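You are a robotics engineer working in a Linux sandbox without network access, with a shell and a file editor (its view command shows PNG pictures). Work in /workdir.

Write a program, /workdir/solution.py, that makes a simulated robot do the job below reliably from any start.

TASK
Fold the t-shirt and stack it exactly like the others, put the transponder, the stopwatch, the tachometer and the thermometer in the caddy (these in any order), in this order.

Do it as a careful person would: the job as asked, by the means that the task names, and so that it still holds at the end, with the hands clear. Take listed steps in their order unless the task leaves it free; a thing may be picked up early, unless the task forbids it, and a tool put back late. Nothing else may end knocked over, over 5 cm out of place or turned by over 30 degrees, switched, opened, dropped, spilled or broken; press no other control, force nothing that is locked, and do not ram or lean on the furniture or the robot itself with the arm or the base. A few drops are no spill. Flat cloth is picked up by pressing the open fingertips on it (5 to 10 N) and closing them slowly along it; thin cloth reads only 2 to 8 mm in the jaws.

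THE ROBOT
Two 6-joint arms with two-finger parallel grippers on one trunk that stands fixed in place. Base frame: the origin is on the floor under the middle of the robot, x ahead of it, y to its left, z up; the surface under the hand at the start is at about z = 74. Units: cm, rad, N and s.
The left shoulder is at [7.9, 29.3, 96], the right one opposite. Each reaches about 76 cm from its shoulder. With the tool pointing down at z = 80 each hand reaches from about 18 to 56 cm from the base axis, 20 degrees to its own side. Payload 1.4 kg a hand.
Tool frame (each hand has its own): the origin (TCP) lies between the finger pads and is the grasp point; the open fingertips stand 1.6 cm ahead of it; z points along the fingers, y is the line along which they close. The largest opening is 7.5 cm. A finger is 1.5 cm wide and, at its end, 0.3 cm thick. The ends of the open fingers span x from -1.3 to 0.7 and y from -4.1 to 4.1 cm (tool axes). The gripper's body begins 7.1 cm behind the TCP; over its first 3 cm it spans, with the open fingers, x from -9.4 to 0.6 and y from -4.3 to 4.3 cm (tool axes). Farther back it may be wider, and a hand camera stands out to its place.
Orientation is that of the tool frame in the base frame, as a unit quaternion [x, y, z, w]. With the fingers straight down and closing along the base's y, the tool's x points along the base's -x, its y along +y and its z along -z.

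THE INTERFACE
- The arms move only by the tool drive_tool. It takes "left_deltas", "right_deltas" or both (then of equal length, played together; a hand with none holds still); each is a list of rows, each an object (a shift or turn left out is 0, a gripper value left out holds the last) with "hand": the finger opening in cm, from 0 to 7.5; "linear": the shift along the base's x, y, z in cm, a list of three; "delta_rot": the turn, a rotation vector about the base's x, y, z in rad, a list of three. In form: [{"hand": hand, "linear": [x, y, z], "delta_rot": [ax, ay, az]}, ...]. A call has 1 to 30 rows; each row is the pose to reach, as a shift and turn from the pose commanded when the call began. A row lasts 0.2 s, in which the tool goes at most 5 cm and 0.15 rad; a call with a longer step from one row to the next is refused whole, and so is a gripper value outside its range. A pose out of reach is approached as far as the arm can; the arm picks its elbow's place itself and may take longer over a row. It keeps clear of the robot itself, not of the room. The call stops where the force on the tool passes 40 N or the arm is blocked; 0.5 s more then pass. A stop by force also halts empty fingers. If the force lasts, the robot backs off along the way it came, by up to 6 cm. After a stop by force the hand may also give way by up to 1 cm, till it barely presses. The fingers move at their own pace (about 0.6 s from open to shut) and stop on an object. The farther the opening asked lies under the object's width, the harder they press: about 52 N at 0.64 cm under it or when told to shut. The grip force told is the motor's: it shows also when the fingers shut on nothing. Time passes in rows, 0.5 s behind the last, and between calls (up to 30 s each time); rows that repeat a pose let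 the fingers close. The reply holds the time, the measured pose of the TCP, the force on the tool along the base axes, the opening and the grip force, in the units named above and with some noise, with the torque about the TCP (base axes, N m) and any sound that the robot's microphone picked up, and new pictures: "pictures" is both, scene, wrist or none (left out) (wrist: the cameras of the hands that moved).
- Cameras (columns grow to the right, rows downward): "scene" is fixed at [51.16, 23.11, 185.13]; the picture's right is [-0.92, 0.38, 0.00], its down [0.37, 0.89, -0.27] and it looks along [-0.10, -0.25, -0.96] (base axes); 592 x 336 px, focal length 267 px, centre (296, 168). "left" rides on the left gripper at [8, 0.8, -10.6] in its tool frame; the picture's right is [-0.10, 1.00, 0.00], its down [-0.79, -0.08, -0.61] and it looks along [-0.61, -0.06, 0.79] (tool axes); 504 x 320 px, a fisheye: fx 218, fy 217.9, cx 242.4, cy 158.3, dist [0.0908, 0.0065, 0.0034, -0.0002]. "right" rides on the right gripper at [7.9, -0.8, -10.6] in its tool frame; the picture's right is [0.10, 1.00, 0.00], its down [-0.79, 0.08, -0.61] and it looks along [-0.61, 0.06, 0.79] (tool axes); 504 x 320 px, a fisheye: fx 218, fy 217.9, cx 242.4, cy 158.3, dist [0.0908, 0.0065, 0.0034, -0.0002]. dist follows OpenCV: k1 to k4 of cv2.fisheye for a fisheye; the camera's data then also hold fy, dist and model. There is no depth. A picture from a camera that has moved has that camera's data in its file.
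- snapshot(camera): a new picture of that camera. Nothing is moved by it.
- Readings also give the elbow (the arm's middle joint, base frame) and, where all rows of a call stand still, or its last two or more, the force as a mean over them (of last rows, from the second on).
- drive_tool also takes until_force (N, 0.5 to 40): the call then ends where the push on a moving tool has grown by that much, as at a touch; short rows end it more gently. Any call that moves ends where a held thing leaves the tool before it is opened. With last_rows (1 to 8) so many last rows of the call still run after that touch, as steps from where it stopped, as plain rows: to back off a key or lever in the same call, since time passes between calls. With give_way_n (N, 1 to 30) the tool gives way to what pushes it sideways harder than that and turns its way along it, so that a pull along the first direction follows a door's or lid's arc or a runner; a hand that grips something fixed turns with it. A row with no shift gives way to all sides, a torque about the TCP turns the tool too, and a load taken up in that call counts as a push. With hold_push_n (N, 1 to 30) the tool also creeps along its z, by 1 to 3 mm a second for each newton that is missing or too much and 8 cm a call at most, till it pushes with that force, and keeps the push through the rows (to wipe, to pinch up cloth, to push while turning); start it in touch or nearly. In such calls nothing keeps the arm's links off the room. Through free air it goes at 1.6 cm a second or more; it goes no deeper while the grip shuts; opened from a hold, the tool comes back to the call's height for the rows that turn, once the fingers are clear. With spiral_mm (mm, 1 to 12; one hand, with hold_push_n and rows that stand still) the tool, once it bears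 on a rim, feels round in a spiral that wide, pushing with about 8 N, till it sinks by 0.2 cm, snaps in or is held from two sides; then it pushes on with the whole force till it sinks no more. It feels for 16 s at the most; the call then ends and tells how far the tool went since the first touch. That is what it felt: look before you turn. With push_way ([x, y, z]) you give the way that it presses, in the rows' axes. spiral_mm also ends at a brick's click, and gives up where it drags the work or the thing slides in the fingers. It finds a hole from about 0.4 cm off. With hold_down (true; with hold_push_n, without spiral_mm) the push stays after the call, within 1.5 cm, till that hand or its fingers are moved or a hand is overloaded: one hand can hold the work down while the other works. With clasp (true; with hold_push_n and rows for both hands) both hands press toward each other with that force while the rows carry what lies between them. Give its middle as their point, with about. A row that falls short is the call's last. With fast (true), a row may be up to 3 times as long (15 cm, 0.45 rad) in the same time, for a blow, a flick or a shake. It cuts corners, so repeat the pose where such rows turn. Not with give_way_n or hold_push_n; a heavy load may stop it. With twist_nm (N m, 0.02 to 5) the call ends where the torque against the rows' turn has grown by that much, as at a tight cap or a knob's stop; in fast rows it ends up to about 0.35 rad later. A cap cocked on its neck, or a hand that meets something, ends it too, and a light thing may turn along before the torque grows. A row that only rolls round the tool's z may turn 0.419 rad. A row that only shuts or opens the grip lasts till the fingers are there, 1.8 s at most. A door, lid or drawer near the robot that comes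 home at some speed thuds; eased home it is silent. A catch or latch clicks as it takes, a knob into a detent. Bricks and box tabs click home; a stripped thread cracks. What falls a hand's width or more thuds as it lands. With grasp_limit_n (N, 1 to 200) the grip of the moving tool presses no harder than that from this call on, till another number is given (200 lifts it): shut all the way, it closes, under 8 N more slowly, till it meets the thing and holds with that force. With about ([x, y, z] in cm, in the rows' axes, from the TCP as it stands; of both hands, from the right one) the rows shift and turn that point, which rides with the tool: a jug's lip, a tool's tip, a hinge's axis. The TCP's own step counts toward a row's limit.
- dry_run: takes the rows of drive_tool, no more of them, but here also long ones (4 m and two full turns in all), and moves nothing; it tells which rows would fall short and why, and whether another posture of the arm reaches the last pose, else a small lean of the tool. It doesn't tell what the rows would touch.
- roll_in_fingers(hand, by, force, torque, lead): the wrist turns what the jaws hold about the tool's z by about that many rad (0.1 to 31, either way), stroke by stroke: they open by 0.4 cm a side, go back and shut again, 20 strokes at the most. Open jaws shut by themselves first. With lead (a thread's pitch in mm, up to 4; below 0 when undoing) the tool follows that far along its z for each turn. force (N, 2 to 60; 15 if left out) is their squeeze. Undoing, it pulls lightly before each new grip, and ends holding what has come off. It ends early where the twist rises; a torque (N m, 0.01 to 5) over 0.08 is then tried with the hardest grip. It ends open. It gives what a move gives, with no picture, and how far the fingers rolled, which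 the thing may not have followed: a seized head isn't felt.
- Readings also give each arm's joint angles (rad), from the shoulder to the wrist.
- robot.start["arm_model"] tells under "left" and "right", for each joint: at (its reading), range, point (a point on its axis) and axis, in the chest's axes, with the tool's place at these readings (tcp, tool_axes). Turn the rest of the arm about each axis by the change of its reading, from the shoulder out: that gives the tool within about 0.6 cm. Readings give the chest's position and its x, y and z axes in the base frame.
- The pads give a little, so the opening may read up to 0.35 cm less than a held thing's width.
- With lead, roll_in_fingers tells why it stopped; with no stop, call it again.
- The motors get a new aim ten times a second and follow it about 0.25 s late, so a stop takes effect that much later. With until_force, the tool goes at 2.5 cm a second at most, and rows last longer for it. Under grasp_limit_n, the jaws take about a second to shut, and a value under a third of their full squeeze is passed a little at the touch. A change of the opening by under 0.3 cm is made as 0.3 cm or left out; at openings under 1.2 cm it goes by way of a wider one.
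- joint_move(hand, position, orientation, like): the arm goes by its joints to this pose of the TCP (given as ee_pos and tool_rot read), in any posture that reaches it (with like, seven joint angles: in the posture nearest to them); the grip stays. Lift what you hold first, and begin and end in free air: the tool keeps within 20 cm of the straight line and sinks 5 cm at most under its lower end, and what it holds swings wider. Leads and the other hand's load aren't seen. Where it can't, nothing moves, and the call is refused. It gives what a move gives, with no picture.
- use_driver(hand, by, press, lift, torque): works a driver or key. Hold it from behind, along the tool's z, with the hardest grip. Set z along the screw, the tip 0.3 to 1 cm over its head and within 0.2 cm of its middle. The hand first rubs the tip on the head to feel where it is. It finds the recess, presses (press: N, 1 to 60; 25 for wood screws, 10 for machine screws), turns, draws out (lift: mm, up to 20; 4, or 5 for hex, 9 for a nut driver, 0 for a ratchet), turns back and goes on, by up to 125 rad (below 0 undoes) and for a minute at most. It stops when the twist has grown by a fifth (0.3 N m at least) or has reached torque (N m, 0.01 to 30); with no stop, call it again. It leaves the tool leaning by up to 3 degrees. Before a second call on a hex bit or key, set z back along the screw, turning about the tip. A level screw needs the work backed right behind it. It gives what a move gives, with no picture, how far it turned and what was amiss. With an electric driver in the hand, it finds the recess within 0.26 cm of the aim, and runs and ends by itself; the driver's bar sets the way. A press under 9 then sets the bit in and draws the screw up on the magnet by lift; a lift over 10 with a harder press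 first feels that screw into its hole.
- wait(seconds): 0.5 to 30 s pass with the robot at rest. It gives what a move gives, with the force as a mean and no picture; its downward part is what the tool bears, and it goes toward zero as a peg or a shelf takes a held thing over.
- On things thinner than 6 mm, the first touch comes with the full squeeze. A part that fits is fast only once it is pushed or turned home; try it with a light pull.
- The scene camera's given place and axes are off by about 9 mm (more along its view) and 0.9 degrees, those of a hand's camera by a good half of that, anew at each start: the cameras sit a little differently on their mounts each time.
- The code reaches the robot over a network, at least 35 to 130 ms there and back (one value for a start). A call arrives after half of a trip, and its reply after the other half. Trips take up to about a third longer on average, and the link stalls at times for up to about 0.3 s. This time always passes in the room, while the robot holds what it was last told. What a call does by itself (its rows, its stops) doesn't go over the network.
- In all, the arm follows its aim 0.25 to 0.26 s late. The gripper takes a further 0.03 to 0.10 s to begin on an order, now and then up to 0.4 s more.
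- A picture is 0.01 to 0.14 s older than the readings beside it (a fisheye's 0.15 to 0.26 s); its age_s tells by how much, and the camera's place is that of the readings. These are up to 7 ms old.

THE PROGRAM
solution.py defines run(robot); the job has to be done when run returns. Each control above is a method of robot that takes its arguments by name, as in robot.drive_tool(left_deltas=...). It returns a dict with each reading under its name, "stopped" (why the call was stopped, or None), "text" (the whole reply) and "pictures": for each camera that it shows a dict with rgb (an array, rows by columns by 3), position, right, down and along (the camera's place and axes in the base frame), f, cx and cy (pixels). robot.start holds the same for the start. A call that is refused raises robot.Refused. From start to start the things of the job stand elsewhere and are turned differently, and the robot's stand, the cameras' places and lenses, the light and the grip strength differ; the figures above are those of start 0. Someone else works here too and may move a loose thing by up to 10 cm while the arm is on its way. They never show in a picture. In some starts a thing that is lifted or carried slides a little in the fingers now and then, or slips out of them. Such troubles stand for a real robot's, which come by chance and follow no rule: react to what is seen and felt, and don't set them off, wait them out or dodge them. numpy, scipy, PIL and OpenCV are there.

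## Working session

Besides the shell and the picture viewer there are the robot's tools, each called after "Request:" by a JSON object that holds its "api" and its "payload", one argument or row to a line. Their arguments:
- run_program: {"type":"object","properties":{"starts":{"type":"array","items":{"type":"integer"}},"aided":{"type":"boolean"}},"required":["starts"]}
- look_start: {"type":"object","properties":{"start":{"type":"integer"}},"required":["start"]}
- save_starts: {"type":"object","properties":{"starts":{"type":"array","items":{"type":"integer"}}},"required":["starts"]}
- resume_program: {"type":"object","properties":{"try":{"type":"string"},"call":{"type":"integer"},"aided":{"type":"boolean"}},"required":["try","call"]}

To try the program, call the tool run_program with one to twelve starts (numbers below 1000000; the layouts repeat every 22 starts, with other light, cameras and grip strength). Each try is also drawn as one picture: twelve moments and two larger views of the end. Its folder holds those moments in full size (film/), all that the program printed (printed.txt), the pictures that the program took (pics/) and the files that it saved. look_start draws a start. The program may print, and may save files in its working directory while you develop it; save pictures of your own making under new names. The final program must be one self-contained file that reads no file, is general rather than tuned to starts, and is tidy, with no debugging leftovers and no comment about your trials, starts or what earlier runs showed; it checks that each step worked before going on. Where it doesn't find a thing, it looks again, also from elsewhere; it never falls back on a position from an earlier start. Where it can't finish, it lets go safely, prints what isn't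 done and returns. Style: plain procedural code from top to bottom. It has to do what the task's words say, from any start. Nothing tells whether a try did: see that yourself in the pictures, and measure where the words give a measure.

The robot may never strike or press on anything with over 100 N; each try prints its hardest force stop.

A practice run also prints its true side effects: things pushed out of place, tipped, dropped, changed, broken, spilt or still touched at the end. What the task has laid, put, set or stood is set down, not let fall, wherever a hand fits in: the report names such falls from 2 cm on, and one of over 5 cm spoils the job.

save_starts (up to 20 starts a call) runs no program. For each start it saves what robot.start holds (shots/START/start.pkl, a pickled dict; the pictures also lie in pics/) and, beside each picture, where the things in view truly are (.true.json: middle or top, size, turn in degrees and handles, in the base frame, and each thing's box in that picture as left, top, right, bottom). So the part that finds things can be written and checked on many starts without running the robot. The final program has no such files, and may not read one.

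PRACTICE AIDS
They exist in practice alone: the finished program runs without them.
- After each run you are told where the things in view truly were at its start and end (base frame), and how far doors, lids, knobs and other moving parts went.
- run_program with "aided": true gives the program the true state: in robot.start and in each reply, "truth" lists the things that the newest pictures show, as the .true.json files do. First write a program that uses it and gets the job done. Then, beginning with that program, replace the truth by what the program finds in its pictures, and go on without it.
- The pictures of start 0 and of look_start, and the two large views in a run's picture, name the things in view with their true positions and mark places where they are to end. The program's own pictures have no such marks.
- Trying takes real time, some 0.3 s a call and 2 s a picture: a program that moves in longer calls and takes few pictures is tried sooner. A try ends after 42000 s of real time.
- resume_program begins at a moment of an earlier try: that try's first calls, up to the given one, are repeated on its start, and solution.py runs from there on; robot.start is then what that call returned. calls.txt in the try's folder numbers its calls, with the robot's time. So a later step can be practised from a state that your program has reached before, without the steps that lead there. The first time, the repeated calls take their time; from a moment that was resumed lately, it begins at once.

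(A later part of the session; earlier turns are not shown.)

View /workdir/v/z.png

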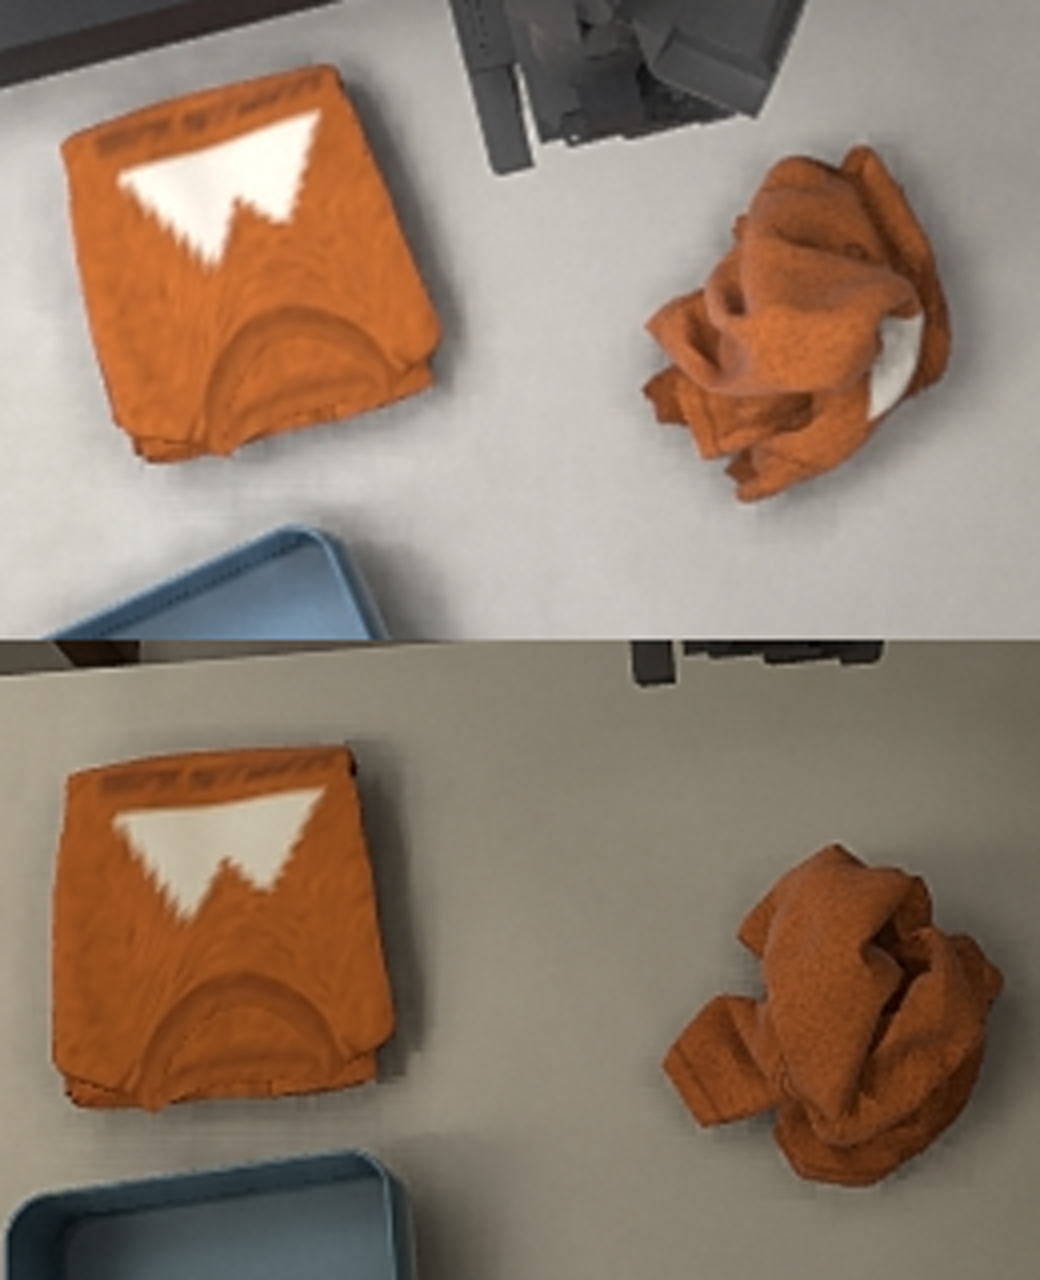

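View /workdir/v/w.png

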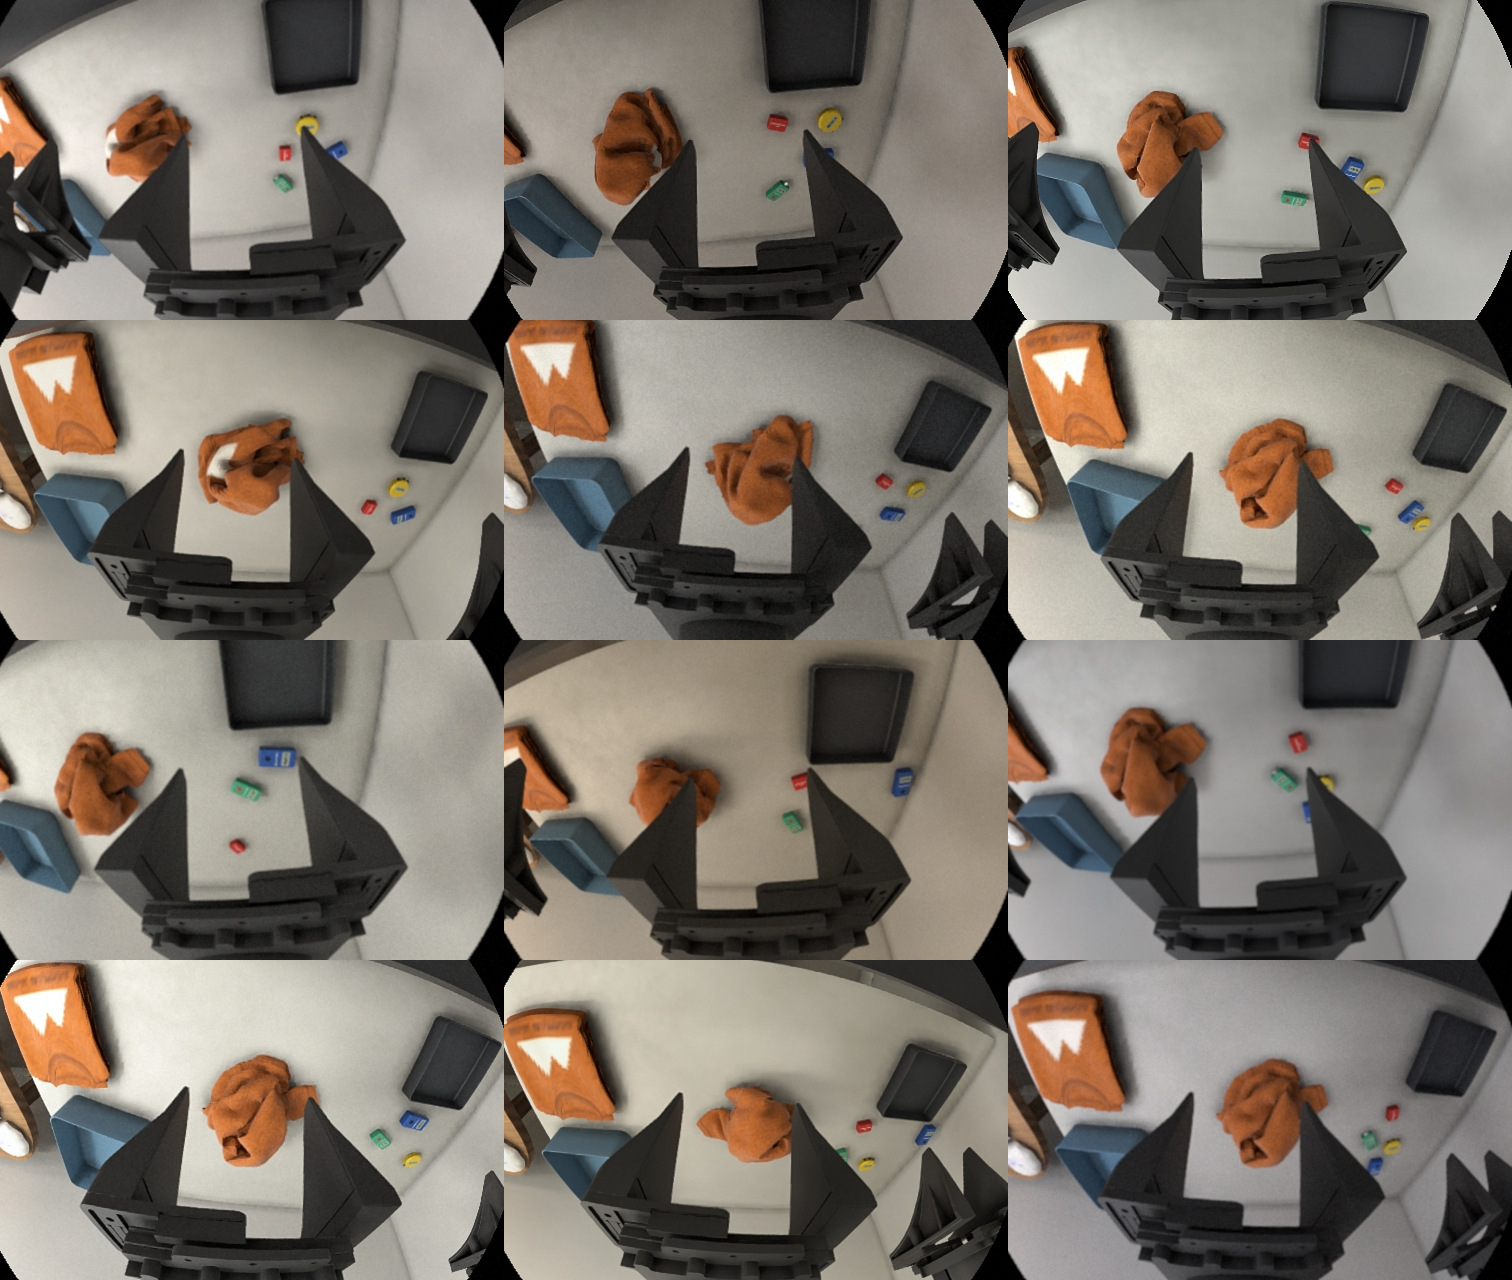

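```bash
cd /workdir; cat > ortho.py <<'E'
import pickle,cv2,numpy as np
def load(s): return pickle.load(open(f'shots/{s}/start.pkl','rb'))
def ortho(c,z=74,k=5):
    xs=np.arange(95,-15,-1/k); ys=np.arange(75,-70,-1/k)
    X,Y=np.meshgrid(xs,ys,indexing='ij')
    P=np.stack([X,Y,np.full_like(X,z)],-1)-c['position']
    d=P@c['along']; u=c['cx']+c['f']*(P@c['right'])/d; v=c['cy']+c['f']*(P@c['down'])/d
    im=cv2.remap(c['rgb'][:,:,::-1],u.astype('f4'),v.astype('f4'),cv2.INTER_CUBIC)
    for x in range(-10,95,10):
        for y in range(-60,75,10):
            cv2.circle(im,(int((75-y)*k),int((95-x)*k)),1,(0,255,0),-1)
        cv2.putText(im,str(x),(0,int((95-x)*k)),0,0.4,(0,255,255))
    for y in range(-60,75,10): cv2.putText(im,str(y),(int((75-y)*k)-8,12),0,0.4,(0,255,255))
    return im
ims=[ortho(load(s)['pictures']['scene']) for s in (1,20,17,10)]
cv2.imwrite('v/o.png',np.vstack([np.hstack(ims[:2]),np.hstack(ims[2:])]))
E
python3 ortho.py
cat > solution.py <<'E'
import numpy as np, time
def run(robot):
    t0=time.time()
    def go(side,d,hand=None,n=None,**k):
        d=np.array(d,float); n=n or max(1,int(np.ceil(np.linalg.norm(d)/4)))
        rows=[dict(linear=(d*(i+1)/n).tolist()) for i in range(n)]
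        if hand is not None:
            for r in rows: r['hand']=hand
        r=robot.drive_tool(**{side+'_deltas':rows},**k)
        print('----',round(time.time()-t0,1),side,d); print(r['text'])
        return r
    print([m for m in dir(robot) if not m.startswith('_')])
    go('left',[0,20,0])
    go('right',[17,5,0])
    r=go('right',[0,0,-18],pictures='both')
    print(r.keys()); print(r.get('truth'))
    go('right',[0,0,0],hand=0,n=3)
    go('right',[0,0,25],pictures='both')
    r=go('right',[-5,0,15],pictures='both')
    print(r.get('truth'))
    print(robot.dry_run(right_deltas=[dict(linear=[0,0,20])]))
E
```

```text
(no output)
```

View /workdir/v/o.png

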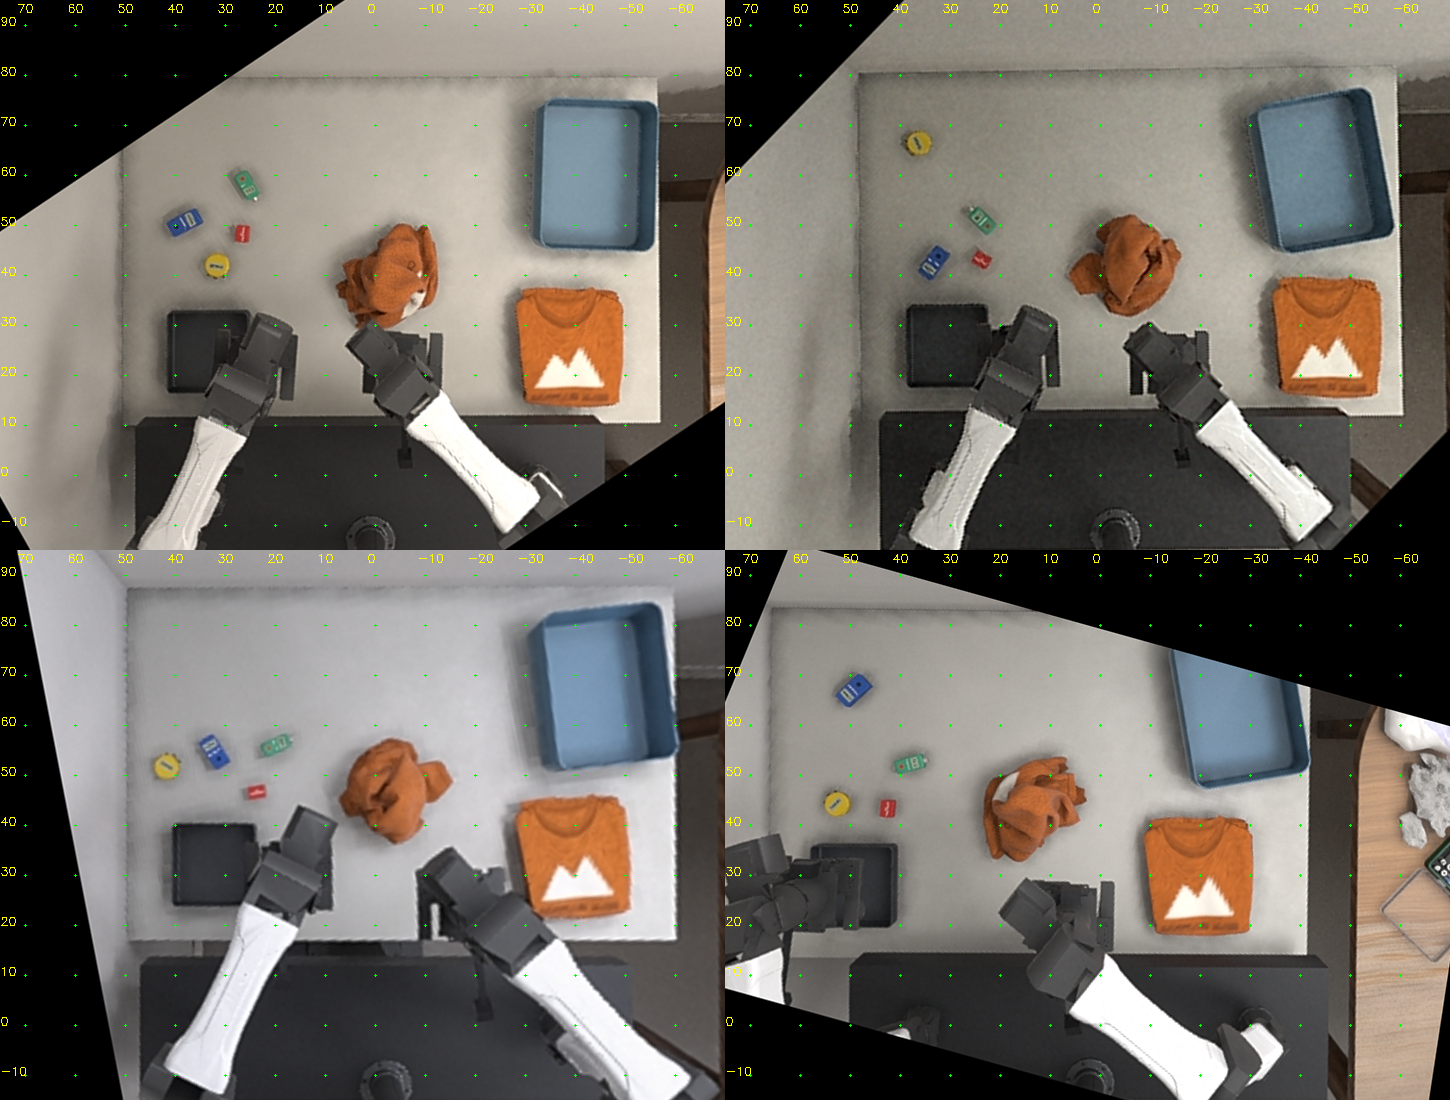

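Request:
{"api": "run_program", "payload": {
  "starts": [0],
  "aided": true
}}

```text
start 0: the program ran to its end; ended at 9 s after 7 calls; force stops 0; side effects: none; picture: runs/003_start0/film.png
truly, at the start (base frame, cm): orange club t-shirt middle [44.0, 0.3, 77.7], its own corners (two of the hem, then the upper outer ends) [[45.2, -6.5, 74.2], [42.2, -2.1, 74.2], [43.0, 11.3, 74.1], [50.3, -1.1, 74.5]], the middle of its top edge [44.7, 3.7, 79.8], 16% lying open; transponder middle [40.1, 29.0, 74.8], turned -88.0 degrees; race caddy top [28.2, 36.7, 74.4], turned -90.0 degrees; stopwatch middle [51.9, 40.1, 74.8], turned 148.0 degrees; tachometer middle [40.3, 39.9, 74.9], turned 169.0 degrees; thermometer middle [63.9, 26.0, 74.9], turned -144.0 degrees; caddy middle [28.2, 36.7, 75.7], turned -90.0 degrees; folded club t-shirt middle [30.4, -32.9, 77.1], turned -83.0 degrees; folded club t-shirt middle [30.7, -33.3, 75.0], turned -85.0 degrees
truly, at the end (base frame, cm): orange club t-shirt middle [44.0, 0.3, 77.7], its own corners (two of the hem, then the upper outer ends) [[45.2, -6.5, 74.2], [42.2, -2.1, 74.2], [43.0, 11.3, 74.1], [50.3, -1.1, 74.5]], the middle of its top edge [44.7, 3.7, 79.8], 16% lying open; transponder middle [40.1, 29.0, 74.8], turned -88.0 degrees; race caddy top [28.2, 36.7, 74.4], turned -90.0 degrees; stopwatch middle [51.9, 40.1, 74.8], turned 148.0 degrees; tachometer middle [40.3, 39.9, 74.9], turned 169.0 degrees; thermometer middle [63.9, 26.0, 74.9], turned -144.0 degrees; caddy middle [28.2, 36.7, 75.7], turned -90.0 degrees; folded club t-shirt middle [30.4, -32.9, 77.1], turned -83.0 degrees; folded club t-shirt middle [30.7, -33.3, 75.0], turned -85.0 degrees
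'size': [4.8, 5.2, 1.7], 'yaw': 148.0, 'tilt': 0, 'foot_top_z': [74.0, 75.7]}, {'name': 'tachometer', 'centre': [40.3, 39.9, 74.9], 'size': [3.4, 6.4, 1.9], 'yaw': 169.0, 'tilt': 0, 'foot_top_z': [74.0, 75.9]}, {'name': 'thermometer', 'centre': [63.9, 26.0, 74.9], 'size': [2.8, 6.4, 1.8], 'yaw': -144.0, 'tilt': 0, 'foot_top_z': [74.0, 75.8]}, {'name': 'caddy', 'centre': [28.2, 36.7, 75.7], 'size': [16.0, 16.0, 3.5], 'yaw': -90.0, 'tilt': 0, 'foot_top_z': [74.0, 77.5]}, {'name': 'folded club t-shirt', 'centre': [30.4, -32.9, 77.1], 'size': [21.5, 24.4, 2.1], 'yaw': -83.0, 'tilt': 0, 'foot_top_z': [76.1, 78.1]}, {'name': 'folded club t-shirt', 'centre': [30.7, -33.3, 75.0], 'size': [21.5, 24.4, 2.1], 'yaw': -85.0, 'tilt': 0, 'foot_top_z': [73.8, 76.2]}]
{'stopped': None, 'text': 'right hand would fall short: row 1 (row 1: joint 4 at its end (1 is at the shoulder); short by 19.9 cm and 0.0 rad; no clear posture reaches the last pose from here)', 'right hand would fall short': 'row 1 (row 1: joint 4 at its end (1 is at the shoulder); short by 19.9 cm and 0.0 rad; no clear posture reaches the last pose from here)', 'truth': [{'name': 'orange club t-shirt', 'centre': [44.0, 0.3, 77.7], 'corners': [[53.7, 0.4, 80.6], [41.9, 12.7, 75.0], [33.3, 0.1, 74.3], [46.0, -9.6, 75.4]], 'top_z': 85.9, 'own_corners': [[45.2, -6.5, 74.2], [42.2, -2.1, 74.2], [43.0, 11.3, 74.1], [50.3, -1.1, 74.5]], 'lies_open': 0.16, 'neck': [44.7, 3.7, 79.8]}, {'name': 'transponder', 'centre': [40.1, 29.0, 74.8], 'size': [3.4, 2.6, 1.7], 'yaw': -88.0, 'tilt': 0, 'foot_top_z': [74.0, 75.7]}, {'name': 'race caddy', 'top': [28.2, 36.7, 74.4], 'size': [15.4, 15.4], 'yaw': -90.0}, {'name': 'stopwatch', 'centre': [51.9, 40.1, 74.8], 'size': [4.8, 5.2, 1.7], 'yaw': 148.0, 'tilt': 0, 'foot_top_z': [74.0, 75.7]}, {'name':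 'tachometer', 'centre': [40.3, 39.9, 74.9], 'size': [3.4, 6.4, 1.9], 'yaw': 169.0, 'tilt': 0, 'foot_top_z': [74.0, 75.9]}, {'name': 'thermometer', 'centre': [63.9, 26.0, 74.9], 'size': [2.8, 6.4, 1.8], 'yaw': -144.0, 'tilt': 0, 'foot_top_z': [74.0, 75.8]}, {'name': 'caddy', 'centre': [28.2, 36.7, 75.7], 'size': [16.0, 16.0, 3.5], 'yaw': -90.0, 'tilt': 0, 'foot_top_z': [74.0, 77.5]}, {'name': 'folded club t-shirt', 'centre': [30.4, -32.9, 77.1], 'size': [21.5, 24.4, 2.1], 'yaw': -83.0, 'tilt': 0, 'foot_top_z': [76.1, 78.1]}, {'name': 'folded club t-shirt', 'centre': [30.7, -33.3, 75.0], 'size': [21.5, 24.4, 2.1], 'yaw': -85.0, 'tilt': 0, 'foot_top_z': [73.8, 76.2]}], 'pictures': {}}
```

```bash
cd /workdir; ls -R runs | head -60; grep -v "^\[{\|^{'" runs/003_start0/printed.txt | cut -c1-300; cat runs/003_start0/calls.txt
```

```text
runs:
003_start0

runs/003_start0:
calls.txt
film
film.png
pics
printed.txt
solution.py

runs/003_start0/film:
00_0s.png
01_0s.png
02_4s.png
03_4s.png
04_4s.png
05_8s.png
06_8s.png
07_9s.png
08_9s.png
09_9s.png
10_9s.png
11_9s.png

runs/003_start0/pics:
000_left.json
000_left.png
000_right.json
000_right.png
000_scene.json
000_scene.png
003_right.json
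003_right.png
003_scene.json
003_scene.png
005_right.json
005_right.png
005_scene.json
005_scene.png
006_right.json
006_right.png
006_scene.json
006_scene.png
['Refused', 'start']
---- 3.1 left [ 0. 20.  0.]
t: 1.6
left_ee_pos: [26.36, 40.14, 103.26]
left_tool_rot: [0.0, 1.0, 0.003, -0.004]
left_ft_force: [-2.1, -0.8, -1.8]
left_wrist_torque: [0.05, 0.0, 0.04]
left_finger_gap: 7.5
left_finger_force: 0.1
left_joint angles: [-0.386, 0.003, 0.0, 1.613, 1.529, 1.578, -0.386]
left_elbow: [8.01, 30.81, 122.4]
right_ee_pos: [26.83, -5.02, 98.92]
right_tool_rot: [-0.003, 1.0, -0.002, 0.002]
right_ft_force: [0.7, -0.6, 0.0]
right_wrist_torque: [-0.03, 0.01, 0.01]
right_finger_gap: 7.5
right_finger_force: 0.0
right_joint angles: [0.782, 0.321, 0.0, 1.412, 1.407, 1.574, 0.777]
right_elbow: [13.3, -22.7, 121.02]
left joints allow a turn about the tool's z of: [1.047, -2.094]
chest position: [-0.0, 0.01, 95.99]
chest axes: [[1.0, 0.0, 0.0], [0.0, 1.0, 0.0], [0.0, 0.0, 1.0]]
---- 5.9 right [17.  5.  0.]
t: 2.8
left_ee_pos: [26.46, 40.27, 103.36]
left_tool_rot: [0.0, 1.0, 0.003, -0.001]
left_ft_force: [-1.1, -0.6, -0.8]
left_wrist_torque: [0.04, 0.0, 0.02]
left_finger_gap: 7.5
left_finger_force: 0.0
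left_joint angles: [-0.387, 0.007, 0.0, 1.607, 1.529, 1.576, -0.387]
left_elbow: [8.01, 30.81, 122.4]
right_ee_pos: [33.63, -3.08, 98.76]
right_tool_rot: [-0.001, 1.0, 0.0, 0.005]
right_ft_force: [-2.7, -1.9, -1.1]
right_wrist_torque: [0.0, -0.02, 0.0]
right_finger_gap: 7.5
right_finger_force: 0.1
right_joint angles: [0.702, 0.602, 0.0, 1.005, 1.525, 1.576, 0.7]
right_elbow: [19.01, -18.99, 117.69]
right hand out of reach, approached as far as the arm can: row 3 (row 3: joint 4 at its end (1 is at the shoulder); short by 3.4 cm and 0.0 rad)
right joints allow a turn about the tool's z of: [1.396, -0.175]
chest position: [-0.0, 0.01, 95.99]
chest axes: [[1.0, 0.0, 0.0], [0.0, 1.0, 0.0], [0.0, 0.0, 1.0]]
---- 10.9 right [  0.   0. -18.]
t: 4.4
left_ee_pos: [26.47, 40.28, 103.37]
left_tool_rot: [0.0, 1.0, 0.003, -0.001]
left_ft_force: [-0.2, -1.4, -0.7]
left_wrist_torque: [0.04, -0.03, 0.02]
left_finger_gap: 7.5
left_finger_force: 0.0
left_joint angles: [-0.387, 0.007, 0.0, 1.606, 1.529, 1.576, -0.387]
left_elbow: [8.01, 30.81, 122.4]
right_ee_pos: [33.84, -2.8, 81.37]
right_tool_rot: [-0.001, 1.0, 0.001, 0.006]
right_ft_force: [-1.7, -1.2, 1.9]
right_wrist_torque: [-0.04, 0.06, -0.06]
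right_finger_gap: 7.5
right_finger_force: 0.1
right_joint angles: [0.703, 0.703, 0.0, 1.543, 0.883, 1.576, 0.7]
right_elbow: [20.61, -17.7, 116.09]
right joints allow a turn about the tool's z of: [1.396, -2.793]
chest position: [-0.0, 0.01, 95.99]
chest axes: [[1.0, 0.0, 0.0], [0.0, 1.0, 0.0], [0.0, 0.0, 1.0]]
dict_keys(['stopped', 'text', 't', 'left_ee_pos', 'left_tool_rot', 'left_ft_force', 'left_wrist_torque', 'left_finger_gap', 'left_finger_force', 'left_joint angles', 'left_elbow', 'right_ee_pos', 'right_tool_rot', 'right_ft_force', 'right_wrist_torque', 'right_finger_gap', 'right_finger_force', 'rig
---- 14.7 right [0. 0. 0.]
t: 6.0
left_ee_pos: [26.47, 40.27, 103.37]
left_tool_rot: [0.0, 1.0, 0.003, -0.001]
left_ft_force: [-0.1, -1.0, -1.0]
left_mean force: [-0.84, -0.98, -0.7]
left_wrist_torque: [0.03, 0.01, 0.05]
left_finger_gap: 7.5
left_finger_force: 0.1
left_joint angles: [-0.387, 0.007, 0.0, 1.606, 1.529, 1.576, -0.387]
left_elbow: [8.01, 30.81, 122.4]
right_ee_pos: [33.73, -2.93, 81.0]
right_tool_rot: [-0.003, 1.0, 0.0, 0.004]
right_ft_force: [0.8, 1.1, -0.3]
right_mean force: [0.49, 0.4, 0.2]
right_wrist_torque: [0.0, 0.02, 0.02]
right_finger_gap: 0.0
right_finger_force: 36.4
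right_joint angles: [0.703, 0.707, 0.0, 1.555, 0.873, 1.576, 0.696]
right_elbow: [20.6, -17.62, 116.09]
right joints allow a turn about the tool's z of: [1.396, -2.793]
chest position: [-0.0, 0.01, 95.99]
chest axes: [[1.0, 0.0, 0.0], [0.0, 1.0, 0.0], [0.0, 0.0, 1.0]]
---- 19.7 right [ 0.  0. 25.]
t: 7.8
left_ee_pos: [26.47, 40.27, 103.37]
left_tool_rot: [0.0, 1.0, 0.003, -0.001]
left_ft_force: [-0.7, -0.9, -0.7]
left_wrist_torque: [0.07, 0.0, 0.03]
left_finger_gap: 7.5
left_finger_force: 0.0
left_joint angles: [-0.387, 0.007, 0.0, 1.606, 1.529, 1.576, -0.387]
left_elbow: [8.01, 30.81, 122.4]
right_ee_pos: [33.66, -3.23, 98.98]
right_tool_rot: [-0.003, 1.0, 0.001, 0.005]
right_ft_force: [-2.8, -2.2, -1.7]
right_wrist_torque: [0.01, -0.04, 0.02]
right_finger_gap: 0.0
right_finger_force: 36.6
right_joint angles: [0.698, 0.6, 0.0, 1.0, 1.532, 1.576, 0.691]
right_elbow: [19.0, -19.1, 117.8]
right hand out of reach, approached as far as the arm can: row 6 (row 6: joint 4 at its end (1 is at the shoulder); short by 3.3 cm and 0.0 rad)
right joints allow a turn about the tool's z of: [1.396, -0.175]
chest position: [-0.0, 0.01, 95.99]
chest axes: [[1.0, 0.0, 0.0], [0.0, 1.0, 0.0], [0.0, 0.0, 1.0]]
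---- 22.4 right [-5.  0. 15.]
t: 8.6
left_ee_pos: [26.47, 40.28, 103.37]
left_tool_rot: [0.0, 1.0, 0.003, -0.001]
left_ft_force: [-0.8, -1.3, -0.6]
left_wrist_torque: [0.05, 0.01, 0.01]
left_finger_gap: 7.5
left_finger_force: 0.0
left_joint angles: [-0.387, 0.007, 0.0, 1.606, 1.529, 1.576, -0.387]
left_elbow: [8.01, 30.81, 122.4]
right_ee_pos: [33.59, -3.19, 99.02]
right_tool_rot: [-0.003, 1.0, 0.001, 0.004]
right_ft_force: [-0.7, -0.3, -1.2]
right_wrist_torque: [0.04, -0.01, 0.01]
right_finger_gap: 0.0
right_finger_force: 36.5
right_joint angles: [0.7, 0.599, 0.0, 1.0, 1.534, 1.576, 0.693]
right_elbow: [18.89, -19.12, 117.82]
right hand out of reach, approached as far as the arm can: row 1 (row 1: joint 4 at its end (1 is at the shoulder); short by 3.7 cm and 0.0 rad)
right joints allow a turn about the tool's z of: [1.396, -0.175]
chest position: [-0.0, 0.01, 95.99]
chest axes: [[1.0, 0.0, 0.0], [0.0, 1.0, 0.0], [0.0, 0.0, 1.0]]
1 1.6 s drive_tool
2 2.8 s drive_tool
3 4.4 s drive_tool
4 6.0 s drive_tool
5 7.8 s drive_tool
6 8.6 s drive_tool
7 8.7 s dry_run
```

View /workdir/runs/003_start0/film.png

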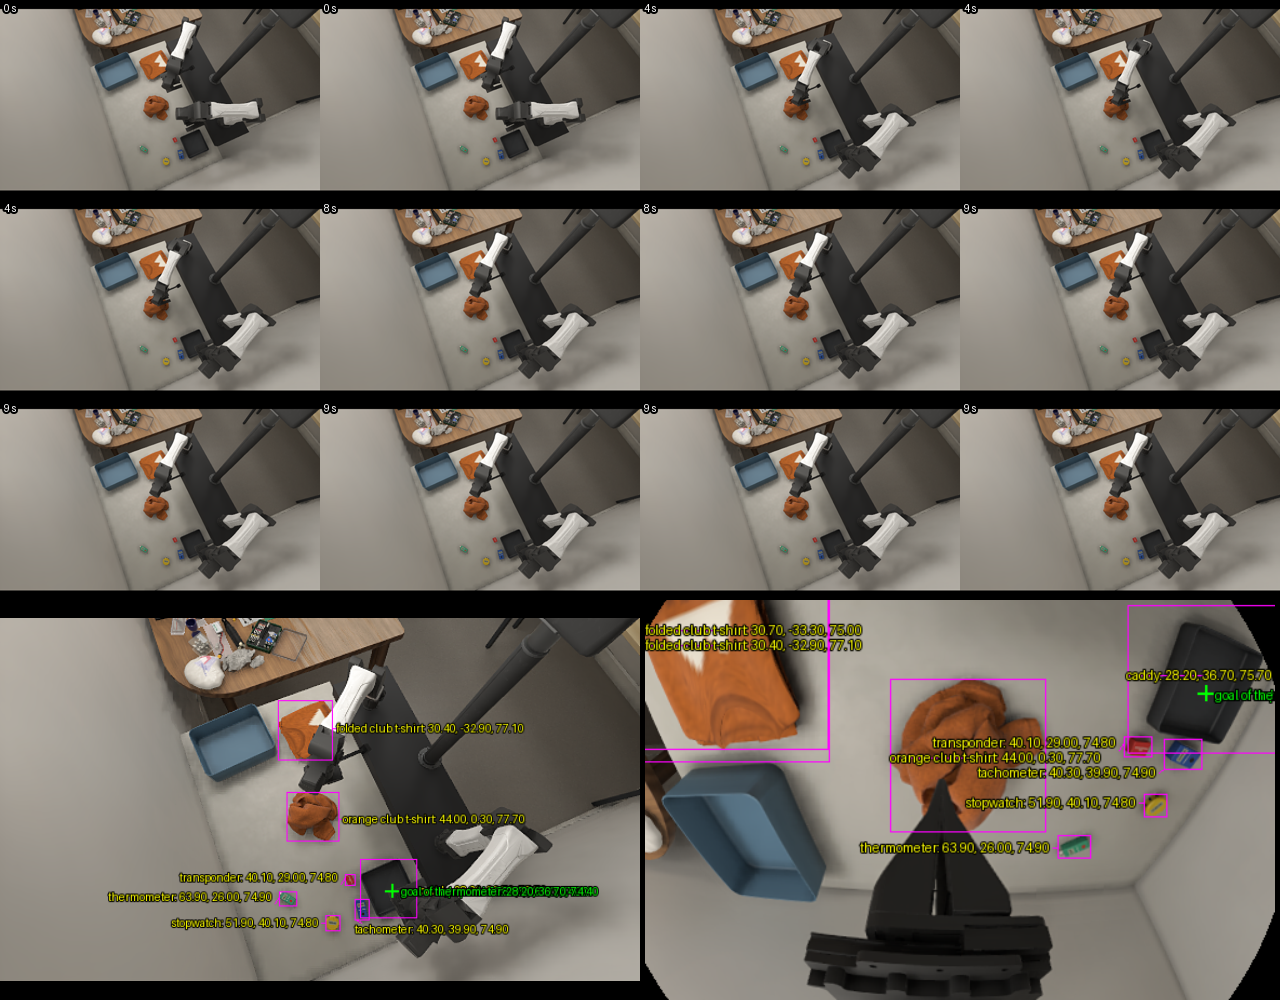

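```bash
cd /workdir; mkdir -p src; cat > src/a_arm.py <<'E'
import numpy as np
import cv2
from scipy import ndimage, optimize
from scipy.spatial.transform import Rotation

TABLE = 74.0
SIDES = ("left", "right")
SIGN = {"left": 1.0, "right": -1.0}
OTHER = {"left": "right", "right": "left"}
UP = np.array([0.0, 0.0, 1.0])

# ---------------------------------------------------------------- arm geometry

ARM_BASE = {"left": np.array([6.0, 30.0, 96.0]), "right": np.array([6.0, -30.0, 96.0])}
UPPER_ARM, FOREARM, FOREARM_BEND, WRIST_LINK = 26.4, 25.23, 0.2402, 7.4
TOOL_OFFSET = np.array([4.39, 0.0, 16.64])
JOINT_LOW = np.array([-2.5, -1.53, 0.42, -1.535, -1.53, -2.059])
JOINT_HIGH = np.array([2.5, 2.05, 3.05, 1.535, 1.53, 2.059])


def unit(v):
    v = np.asarray(v, float)
    return v / max(np.linalg.norm(v), 1e-9)


def turn(vector):
    return Rotation.from_rotvec(vector).as_matrix()


def arm_chain(side, q):
    """Shoulder, elbow, wrist, wrist centre and TCP, and the tool's axes, for six joint angles."""
    out = np.array([np.cos(q[0]), np.sin(q[0]), 0.0])
    across = np.cross(UP, out)
    shoulder = ARM_BASE[side] + 2.0 * out
    elbow = shoulder + UPPER_ARM * (np.sin(q[1]) * out + np.cos(q[1]) * UP)
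    bend = q[1] + q[2] - FOREARM_BEND
    wrist = elbow + FOREARM * (np.sin(bend) * out + np.cos(bend) * UP)
    pitch = q[1] + q[2] + q[3]
    link = np.sin(pitch) * out + np.cos(pitch) * UP
    centre = wrist + WRIST_LINK * link
    z = np.cos(q[4]) * link + np.sin(q[4]) * across
    x = np.cross(across, link)
    x = np.cos(q[5]) * x + np.sin(q[5]) * np.cross(z, x)
    axes = np.column_stack([x, np.cross(z, x), z])
    return np.array([shoulder, elbow, wrist, centre, centre + axes @ TOOL_OFFSET]), axes


def joints_for(side, position, axes):
    """Joint angles for a tool pose and their margin to the limits (below 0: out of reach)."""
    centre = position - axes @ TOOL_OFFSET - ARM_BASE[side]
    yaw = np.arctan2(centre[1], centre[0])
    out = np.array([np.cos(yaw), np.sin(yaw), 0.0])
    across = np.array([-out[1], out[0], 0.0])
    z = axes[:, 2]
    pitch = np.arctan2(z @ out, z[2]) % (2 * np.pi)
    r = centre @ out - 2.0 - WRIST_LINK * np.sin(pitch)
    h = centre[2] - WRIST_LINK * np.cos(pitch)
    cosine = (r * r + h * h - UPPER_ARM ** 2 - FOREARM ** 2) / (2 * UPPER_ARM * FOREARM)
    bend = np.arccos(np.clip(cosine, -1, 1))
    lean = np.arctan2(r, h) - np.arctan2(FOREARM * np.sin(bend), UPPER_ARM + FOREARM * np.cos(bend))
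    x = np.cos(pitch) * out - np.sin(pitch) * UP
    roll = np.arctan2(-axes[:, 1] @ x, axes[:, 0] @ x)
    q = np.array([yaw, lean, bend + FOREARM_BEND, pitch - lean - bend - FOREARM_BEND,
                  np.arcsin(np.clip(z @ across, -1, 1)), roll])
    return q, min((q - JOINT_LOW).min(), (JOINT_HIGH - q).min()) - max(cosine - 1, 0)


def tool_axes(yaw=0.0, tilt=0.0, heading=None):
    """Fingers down, turned by yaw about the vertical, then leaned by tilt toward heading."""
    heading = yaw if heading is None else heading
    lean = turn(tilt * np.array([np.sin(heading), -np.cos(heading), 0.0]))
    return lean @ turn(yaw * UP) @ np.diag([-1.0, 1.0, -1.0])

E
cat > src/b_move0.py <<'E'
import time, pickle
S={}
def measured(side):
    r=S['reply']
    return np.array(r[side+'_ee_pos'],float), Rotation.from_quat(r[side+'_tool_rot']).as_matrix()
def begin(robot):
    S['robot']=robot; S['reply']=robot.start; S['t0']=time.time(); S['log']=[]
    S['aim']={s:measured(s) for s in SIDES}
def angle_between(a,b): return np.linalg.norm(Rotation.from_matrix(b@a.T).as_rotvec())
def play(paths,hands={},**k):
    n=max(len(p) for p in paths.values())
    for i0 in range(0,n,30):
        args={}; last={}
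        for s,path in paths.items():
            p0,R0=S['aim'][s]; rows=[]
            for i in range(i0,min(n,i0+30)):
                p,R=path[min(i,len(path)-1)]
                row=dict(linear=(p-p0).tolist(),delta_rot=Rotation.from_matrix(R@R0.T).as_rotvec().tolist())
                if s in hands:
                    h=hands[s]; row['hand']=float(h if np.isscalar(h) else h[min(i,len(h)-1)])
                rows.append(row)
            args[s+'_deltas']=rows; last[s]=(p,R)
        r=S['reply']=S['robot'].drive_tool(**args,**k)
        S['aim'].update(last)
        extra=[l for l in r['text'].split('\n') if not l.startswith(('left_','right_','chest','t:')) and 'joints allow' not in l]
        print('t',r['t'],'real',round(time.time()-S['t0']),r['stopped'],extra)
        for s in paths:
            print('    ',s,'aim',last[s][0].round(1),'at',r[s+'_ee_pos'],'F',r[s+'_ft_force'],'gap',r[s+'_finger_gap'],r[s+'_finger_force'])
            if r['stopped'] or 'out of reach' in r['text']: S['aim'][s]=measured(s)
        if r['stopped'] or 'out of reach' in r['text']: return False
    return True
def line(a,b,n):
    rv=Rotation.from_matrix(b[1]@a[1].T).as_rotvec()
    return [(a[0]+(b[0]-a[0])*t,turn(rv*t)@a[1]) for t in np.arange(1,n+1)/n]
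def move(goals,hands={},step=4.5,**k):
    goals={s:(np.array(g[0],float),g[1]) for s,g in goals.items()}
    n=max(max(np.linalg.norm(g[0]-S['aim'][s][0])/step,angle_between(S['aim'][s][1],g[1])/0.14,1) for s,g in goals.items())
    paths={s:line(S['aim'][s],g,int(np.ceil(n))) for s,g in goals.items()}
    for s in paths:
        m=min(joints_for(s,*p)[1] for p in paths[s])
        if m<0: print('margin',s,m)
    return play(paths,hands,**k)
def swing(goals,hands={},step=4.8,**k):
    ends={}
    for s,g in goals.items():
        q,m=joints_for(s,np.array(g[0],float),g[1])
        if m<0: print('margin',s,m,q)
        ends[s]=(joints_for(s,*S['aim'][s])[0],q)
    n=1
    while True:
        paths={s:[(lambda c:(c[0][-1],c[1]))(arm_chain(s,a+(b-a)*t)) for t in np.arange(n+1)/n] for s,(a,b) in ends.items()}
        w=max(max(np.linalg.norm(p[i+1][0]-p[i][0])/step,angle_between(p[i][1],p[i+1][1])/(0.03*step)) for p in paths.values() for i in range(n))
        if w<=1: break
        n=int(np.ceil(n*w))
    return play({s:p[1:] for s,p in paths.items()},hands,**k)
def grip(hands,n=1,**k):
    return play({s:[S['aim'][s]]*n for s in hands},hands,**k)
def snap(*cams):
    for c in cams:
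        r=S['robot'].snapshot(camera=c)
    for x in r.get('truth',[]):
        if 'own_corners' in x: print('TRUTH',x['own_corners'],x['neck'],x['lies_open'])
    return r
def shirt():
    return [x for x in S['robot'].snapshot(camera='scene')['truth'] if 'own_corners' in x][0]
E
python3 - <<'E'
exec(open('/workdir/src/a_arm.py').read())
import pickle
for s in range(3):
    d=pickle.load(open(f'/workdir/shots/{s}/start.pkl','rb'))
    for side in SIDES:
        p=np.array(d[side+'_ee_pos']); R=Rotation.from_quat(d[side+'_tool_rot']).as_matrix()
        q,m=joints_for(side,p,R); c,A=arm_chain(side,q)
        print(q.round(3),d[side+'_joint angles'],np.abs(c[-1]-p).max().round(3),np.abs(A-R).max().round(4))
# min tilt (radial) for radial distance and height
print('     ',*['%3d'%r for r in range(15,80,5)])
for z in (76,80,85,90,95,100,105,110,115,120,125,130,135,140,145,150):
    row=[]
    for r in range(15,80,5):
        ok=[t for t in range(-40,150,2) if joints_for('right',np.array([6+r,-30,z]),tool_axes(0,np.radians(t)))[1]>0.02]
        row.append('%3d'%ok[0] if ok else '  -')
    print('%5d'%z,*row)
E
```

```text
[-3.720e-01  1.000e-03  1.611e+00  1.528e+00 -6.000e-03 -3.680e-01] [0.372, 0.002, 0.0, 1.609, 1.527, 1.567, 0.37] 0.0 0.0
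[ 0.784  0.322  1.412  1.407 -0.006  0.778] [0.782, 0.321, 0.0, 1.412, 1.407, 1.574, 0.777] 0.0 0.0
[-0.424  0.09   1.526  1.523  0.008 -0.422] [0.426, 0.091, 0.0, 1.525, 1.524, 1.58, 0.424] 0.0 0.0
[ 0.794  0.347  1.377  1.418 -0.003  0.79 ] [0.794, 0.347, 0.0, 1.377, 1.417, 1.573, 0.789] 0.0 0.0
[-0.182  0.092  1.69   1.356 -0.004 -0.182] [0.182, 0.094, 0.0, 1.688, 1.358, 1.567, 0.182] 0.0 0.0
[ 0.846  0.457  1.221  1.461 -0.003  0.842] [0.846, 0.459, 0.0, 1.22, 1.463, 1.573, 0.843] 0.0 0.0
       15  20  25  30  35  40  45  50  55  60  65  70  75
   76 -40 -40 -40 -40 -30 -20  -8   4  16  28  40  54  82
   80 -40 -40 -40 -36 -28 -18  -8   6  16  28  40  54  74
   85 -40 -40 -40 -30 -22 -14  -4   8  20  30  42  56  74
   90 -40 -38 -30 -22 -16  -8   0  12  22  34  46  58  74
   95 -28 -24 -20 -14  -8   0   6  16  28  38  50  62  78
  100  -6  -8  -6  -4   2   6  14  22  34  44  54  66  82
  105  12   8   6   8  10  16  22  30  40  50  60  72  88
  110  28  22  18  18  20  24  30  38  48  56  66  78  96
  115  40  34  30  30  30  34  40  48  56  64  74  86 108
  120  50  44  40  40  40  44  50  56  64  72  82  94   -
  125  58  54  50  50  50  54  60  66  74  80  90 106   -
  130  68  64  60  60  62  66  70  76  82  90 102   -   -
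  135 136  74  72  72  74  78  82  86  94 102 116   -   -
  140 136  84  84  84  86  88  92  98 104 114   -   -   -
  145 136  96  96  96  98 100 104 110 118   -   -   -   -
  150 136 108 108 108 110 112 116 124 142   -   -   -   -
```

```bash
cd /workdir; cat > src/e1.py <<'E'
D=np.radians
def radial(side,p):
    d=np.array(p)[:2]-ARM_BASE[side][:2]; return np.arctan2(d[1],d[0])
def easy(side,p,yaw=None,least=0,margin=0.04):
    p=np.array(p,float); h=radial(side,p)
    for t in np.arange(least,D(130),D(2)):
        R=tool_axes(h if yaw is None else yaw,t,h)
        if joints_for(side,p,R)[1]>margin: return p,R
    print('unreachable',side,p); return p,R
def run(robot):
    begin(robot)
    swing({'left':easy('left',[22,27,100]),'right':easy('right',[44,0,94])},pictures='wrist')
    move({'right':easy('right',[44,0,81])},pictures='wrist')
    grip({'right':0},pictures='wrist')
    move({'right':easy('right',[44,0,100])},pictures='both')
    move({'right':easy('right',[44,0,130],margin=0.12)},pictures='both')
    print(shirt())
    swing({'left':(np.array([25,27,100.]),tool_axes(D(-52),D(45)))},pictures='wrist')
    robot.wait(seconds=2); snap('left')
    move({'right':easy('right',[50,0,120],margin=0.12)})
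    move({'right':easy('right',[25,-5,82],margin=0.12)},pictures='both')
    grip({'right':7.5})
    swing({'left':easy('left',[30,15,100]),'right':easy('right',[30,-15,100])},pictures='both')
    print(shirt())
E
cat src/a_arm.py src/b_move0.py src/e1.py > solution.py
cat > sheet.py <<'E'
import sys,glob,cv2,numpy as np,os,re
# usage: sheet.py run pattern cols [scale] [from] [to]
run=sorted(glob.glob(f'runs/*{sys.argv[1]}_start*'))[-1] if sys.argv[1]!='last' else sorted(glob.glob('runs/*'),key=os.path.getmtime)[-1]
pat=sys.argv[2]; cols=int(sys.argv[3]); sc=float(sys.argv[4]) if len(sys.argv)>4 else 1
a=int(sys.argv[5]) if len(sys.argv)>5 else 1; b=int(sys.argv[6]) if len(sys.argv)>6 else 99999
num=lambda f:int(os.path.basename(f).split('_')[0])
fs=[f for f in sorted(glob.glob(run+'/pics/*.png'),key=lambda f:(num(f),f)) if re.search(pat,os.path.basename(f)) and a<=num(f)<=b]
ims=[cv2.imread(f) for f in fs]; H=max(i.shape[0] for i in ims); W=max(i.shape[1] for i in ims)
out=np.zeros((H*-(-len(ims)//cols),W*cols,3),np.uint8)
for k,(f,i) in enumerate(zip(fs,ims)):
    cv2.putText(i,os.path.basename(f)[:-4],(3,18),0,0.6,(0,255,255),2)
    out[k//cols*H:k//cols*H+i.shape[0],k%cols*W:k%cols*W+i.shape[1]]=i
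cv2.imwrite('v/s.png',cv2.resize(out,None,fx=sc,fy=sc,interpolation=cv2.INTER_AREA if sc<1 else cv2.INTER_CUBIC)); print(run,len(ims))
E
```

```text
(no output)
```

Request:
{"api": "run_program", "payload": {
  "starts": [0],
  "aided": true
}}

```text
start 0: the program ran to its end; ended at 22 s after 14 calls; force stops 0; side effects: none; picture: runs/004_start0/film.png
truly, at the start (base frame, cm): orange club t-shirt middle [44.0, 0.3, 77.7], its own corners (two of the hem, then the upper outer ends) [[45.2, -6.5, 74.2], [42.2, -2.1, 74.2], [43.0, 11.3, 74.1], [50.3, -1.1, 74.5]], the middle of its top edge [44.7, 3.7, 79.8], 16% lying open; transponder middle [40.1, 29.0, 74.8], turned -88.0 degrees; race caddy top [28.2, 36.7, 74.4], turned -90.0 degrees; stopwatch middle [51.9, 40.1, 74.8], turned 148.0 degrees; tachometer middle [40.3, 39.9, 74.9], turned 169.0 degrees; thermometer middle [63.9, 26.0, 74.9], turned -144.0 degrees; caddy middle [28.2, 36.7, 75.7], turned -90.0 degrees; folded club t-shirt middle [30.4, -32.9, 77.1], turned -83.0 degrees; folded club t-shirt middle [30.7, -33.3, 75.0], turned -85.0 degrees
truly, at the end (base frame, cm): orange club t-shirt middle [29.3, -4.8, 77.5], its own corners (two of the hem, then the upper outer ends) [[33.0, -6.5, 74.1], [35.1, -5.6, 74.2], [29.8, 0.1, 74.4], [42.1, 0.4, 75.1]], the middle of its top edge [25.2, -1.2, 77.9], 18% lying open; transponder middle [40.1, 29.0, 74.8], turned -88.0 degrees; race caddy top [28.2, 36.7, 74.4], turned -90.0 degrees; stopwatch middle [51.9, 40.1, 74.8], turned 148.0 degrees; tachometer middle [40.3, 39.9, 74.9], turned 169.0 degrees; thermometer middle [63.9, 26.0, 74.9], turned -144.0 degrees; folded club t-shirt middle [30.4, -32.9, 77.1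], turned -83.0 degrees; folded club t-shirt middle [30.7, -33.3, 75.0], turned -85.0 degrees; caddy middle [28.2, 36.7, 75.7], turned -90.0 degrees
t 1.6 real 5 None []
     left aim [ 22.  27. 100.] at [22.06, 26.93, 100.01] F [2.3, -1.3, 2.1] gap 7.5 0.1
     right aim [44. -0. 94.] at [43.51, -0.26, 94.29] F [-2.1, -1.5, 0.4] gap 7.5 0.0
t 2.8 real 16 None []
     right aim [44.  0. 81.] at [43.75, -0.08, 81.34] F [0.9, 0.2, 1.3] gap 7.5 0.0
t 5.2 real 68 None []
     right aim [44.  0. 81.] at [43.94, 0.14, 81.27] F [-2.3, -0.9, 0.1] gap 0.87 48.4
t 6.9 real 109 None []
     right aim [ 44.   0. 100.] at [43.93, -0.34, 99.38] F [-7.0, -4.8, -3.4] gap 0.87 48.3
t 8.9 real 153 None []
     right aim [ 44.   0. 130.] at [44.21, 0.01, 128.74] F [-0.9, -0.6, -2.3] gap 0.87 47.5
{'name': 'orange club t-shirt', 'centre': [46.9, 2.3, 120.4], 'corners': [[54.6, 5.2, 112.3], [43.4, 9.0, 111.8], [41.0, -0.3, 109.6], [50.7, -4.9, 107.4]], 'top_z': 133.9, 'own_corners': [[42.9, -1.4, 100.0], [48.7, 1.3, 107.0], [43.8, 9.0, 118.9], [54.0, 4.7, 111.5]], 'lies_open': 0.1, 'neck': [44.7, 4.4, 129.3]}
t 11.4 real 213 None []
     left aim [ 25.  27. 100.] at [25.02, 27.01, 100.02] F [1.2, 0.3, 0.9] gap 7.5 0.1
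TRUTH [[42.3, -1.8, 100.1], [48.3, 1.2, 107.1], [43.7, 8.9, 119.0], [53.8, 4.5, 111.6]] [44.6, 4.5, 129.5] 0.1
t 15.2 real 304 None []
     right aim [ 50.   0. 120.] at [49.78, -0.13, 119.7] F [4.6, 4.5, 4.4] gap 0.87 48.0
t 18.0 real 381 None []
     right aim [25. -5. 82.] at [25.25, -4.98, 82.21] F [0.7, 0.3, 1.2] gap 0.87 47.3
t 19.2 real 411 None []
     right aim [25. -5. 82.] at [25.0, -4.96, 82.12] F [0.2, -0.8, 0.3] gap 7.47 0.1
t 21.4 real 458 None []
     left aim [ 30.  15. 100.] at [30.03, 15.09, 99.9] F [-3.5, 2.9, -2.2] gap 7.5 0.0
     right aim [ 30. -15. 100.] at [29.75, -14.95, 99.86] F [-2.1, -2.3, -2.9] gap 7.47 0.1
{'name': 'orange club t-shirt', 'centre': [29.3, -4.8, 77.5], 'corners': [[43.5, 0.1, 74.8], [29.3, 5.0, 78.6], [19.0, -7.4, 77.8], [32.9, -14.1, 75.1]], 'top_z': 84.5, 'own_corners': [[33.0, -6.5, 74.1], [35.1, -5.6, 74.2], [29.8, 0.1, 74.4], [42.1, 0.4, 75.1]], 'lies_open': 0.18, 'neck': [25.2, -1.2, 77.9]}
```

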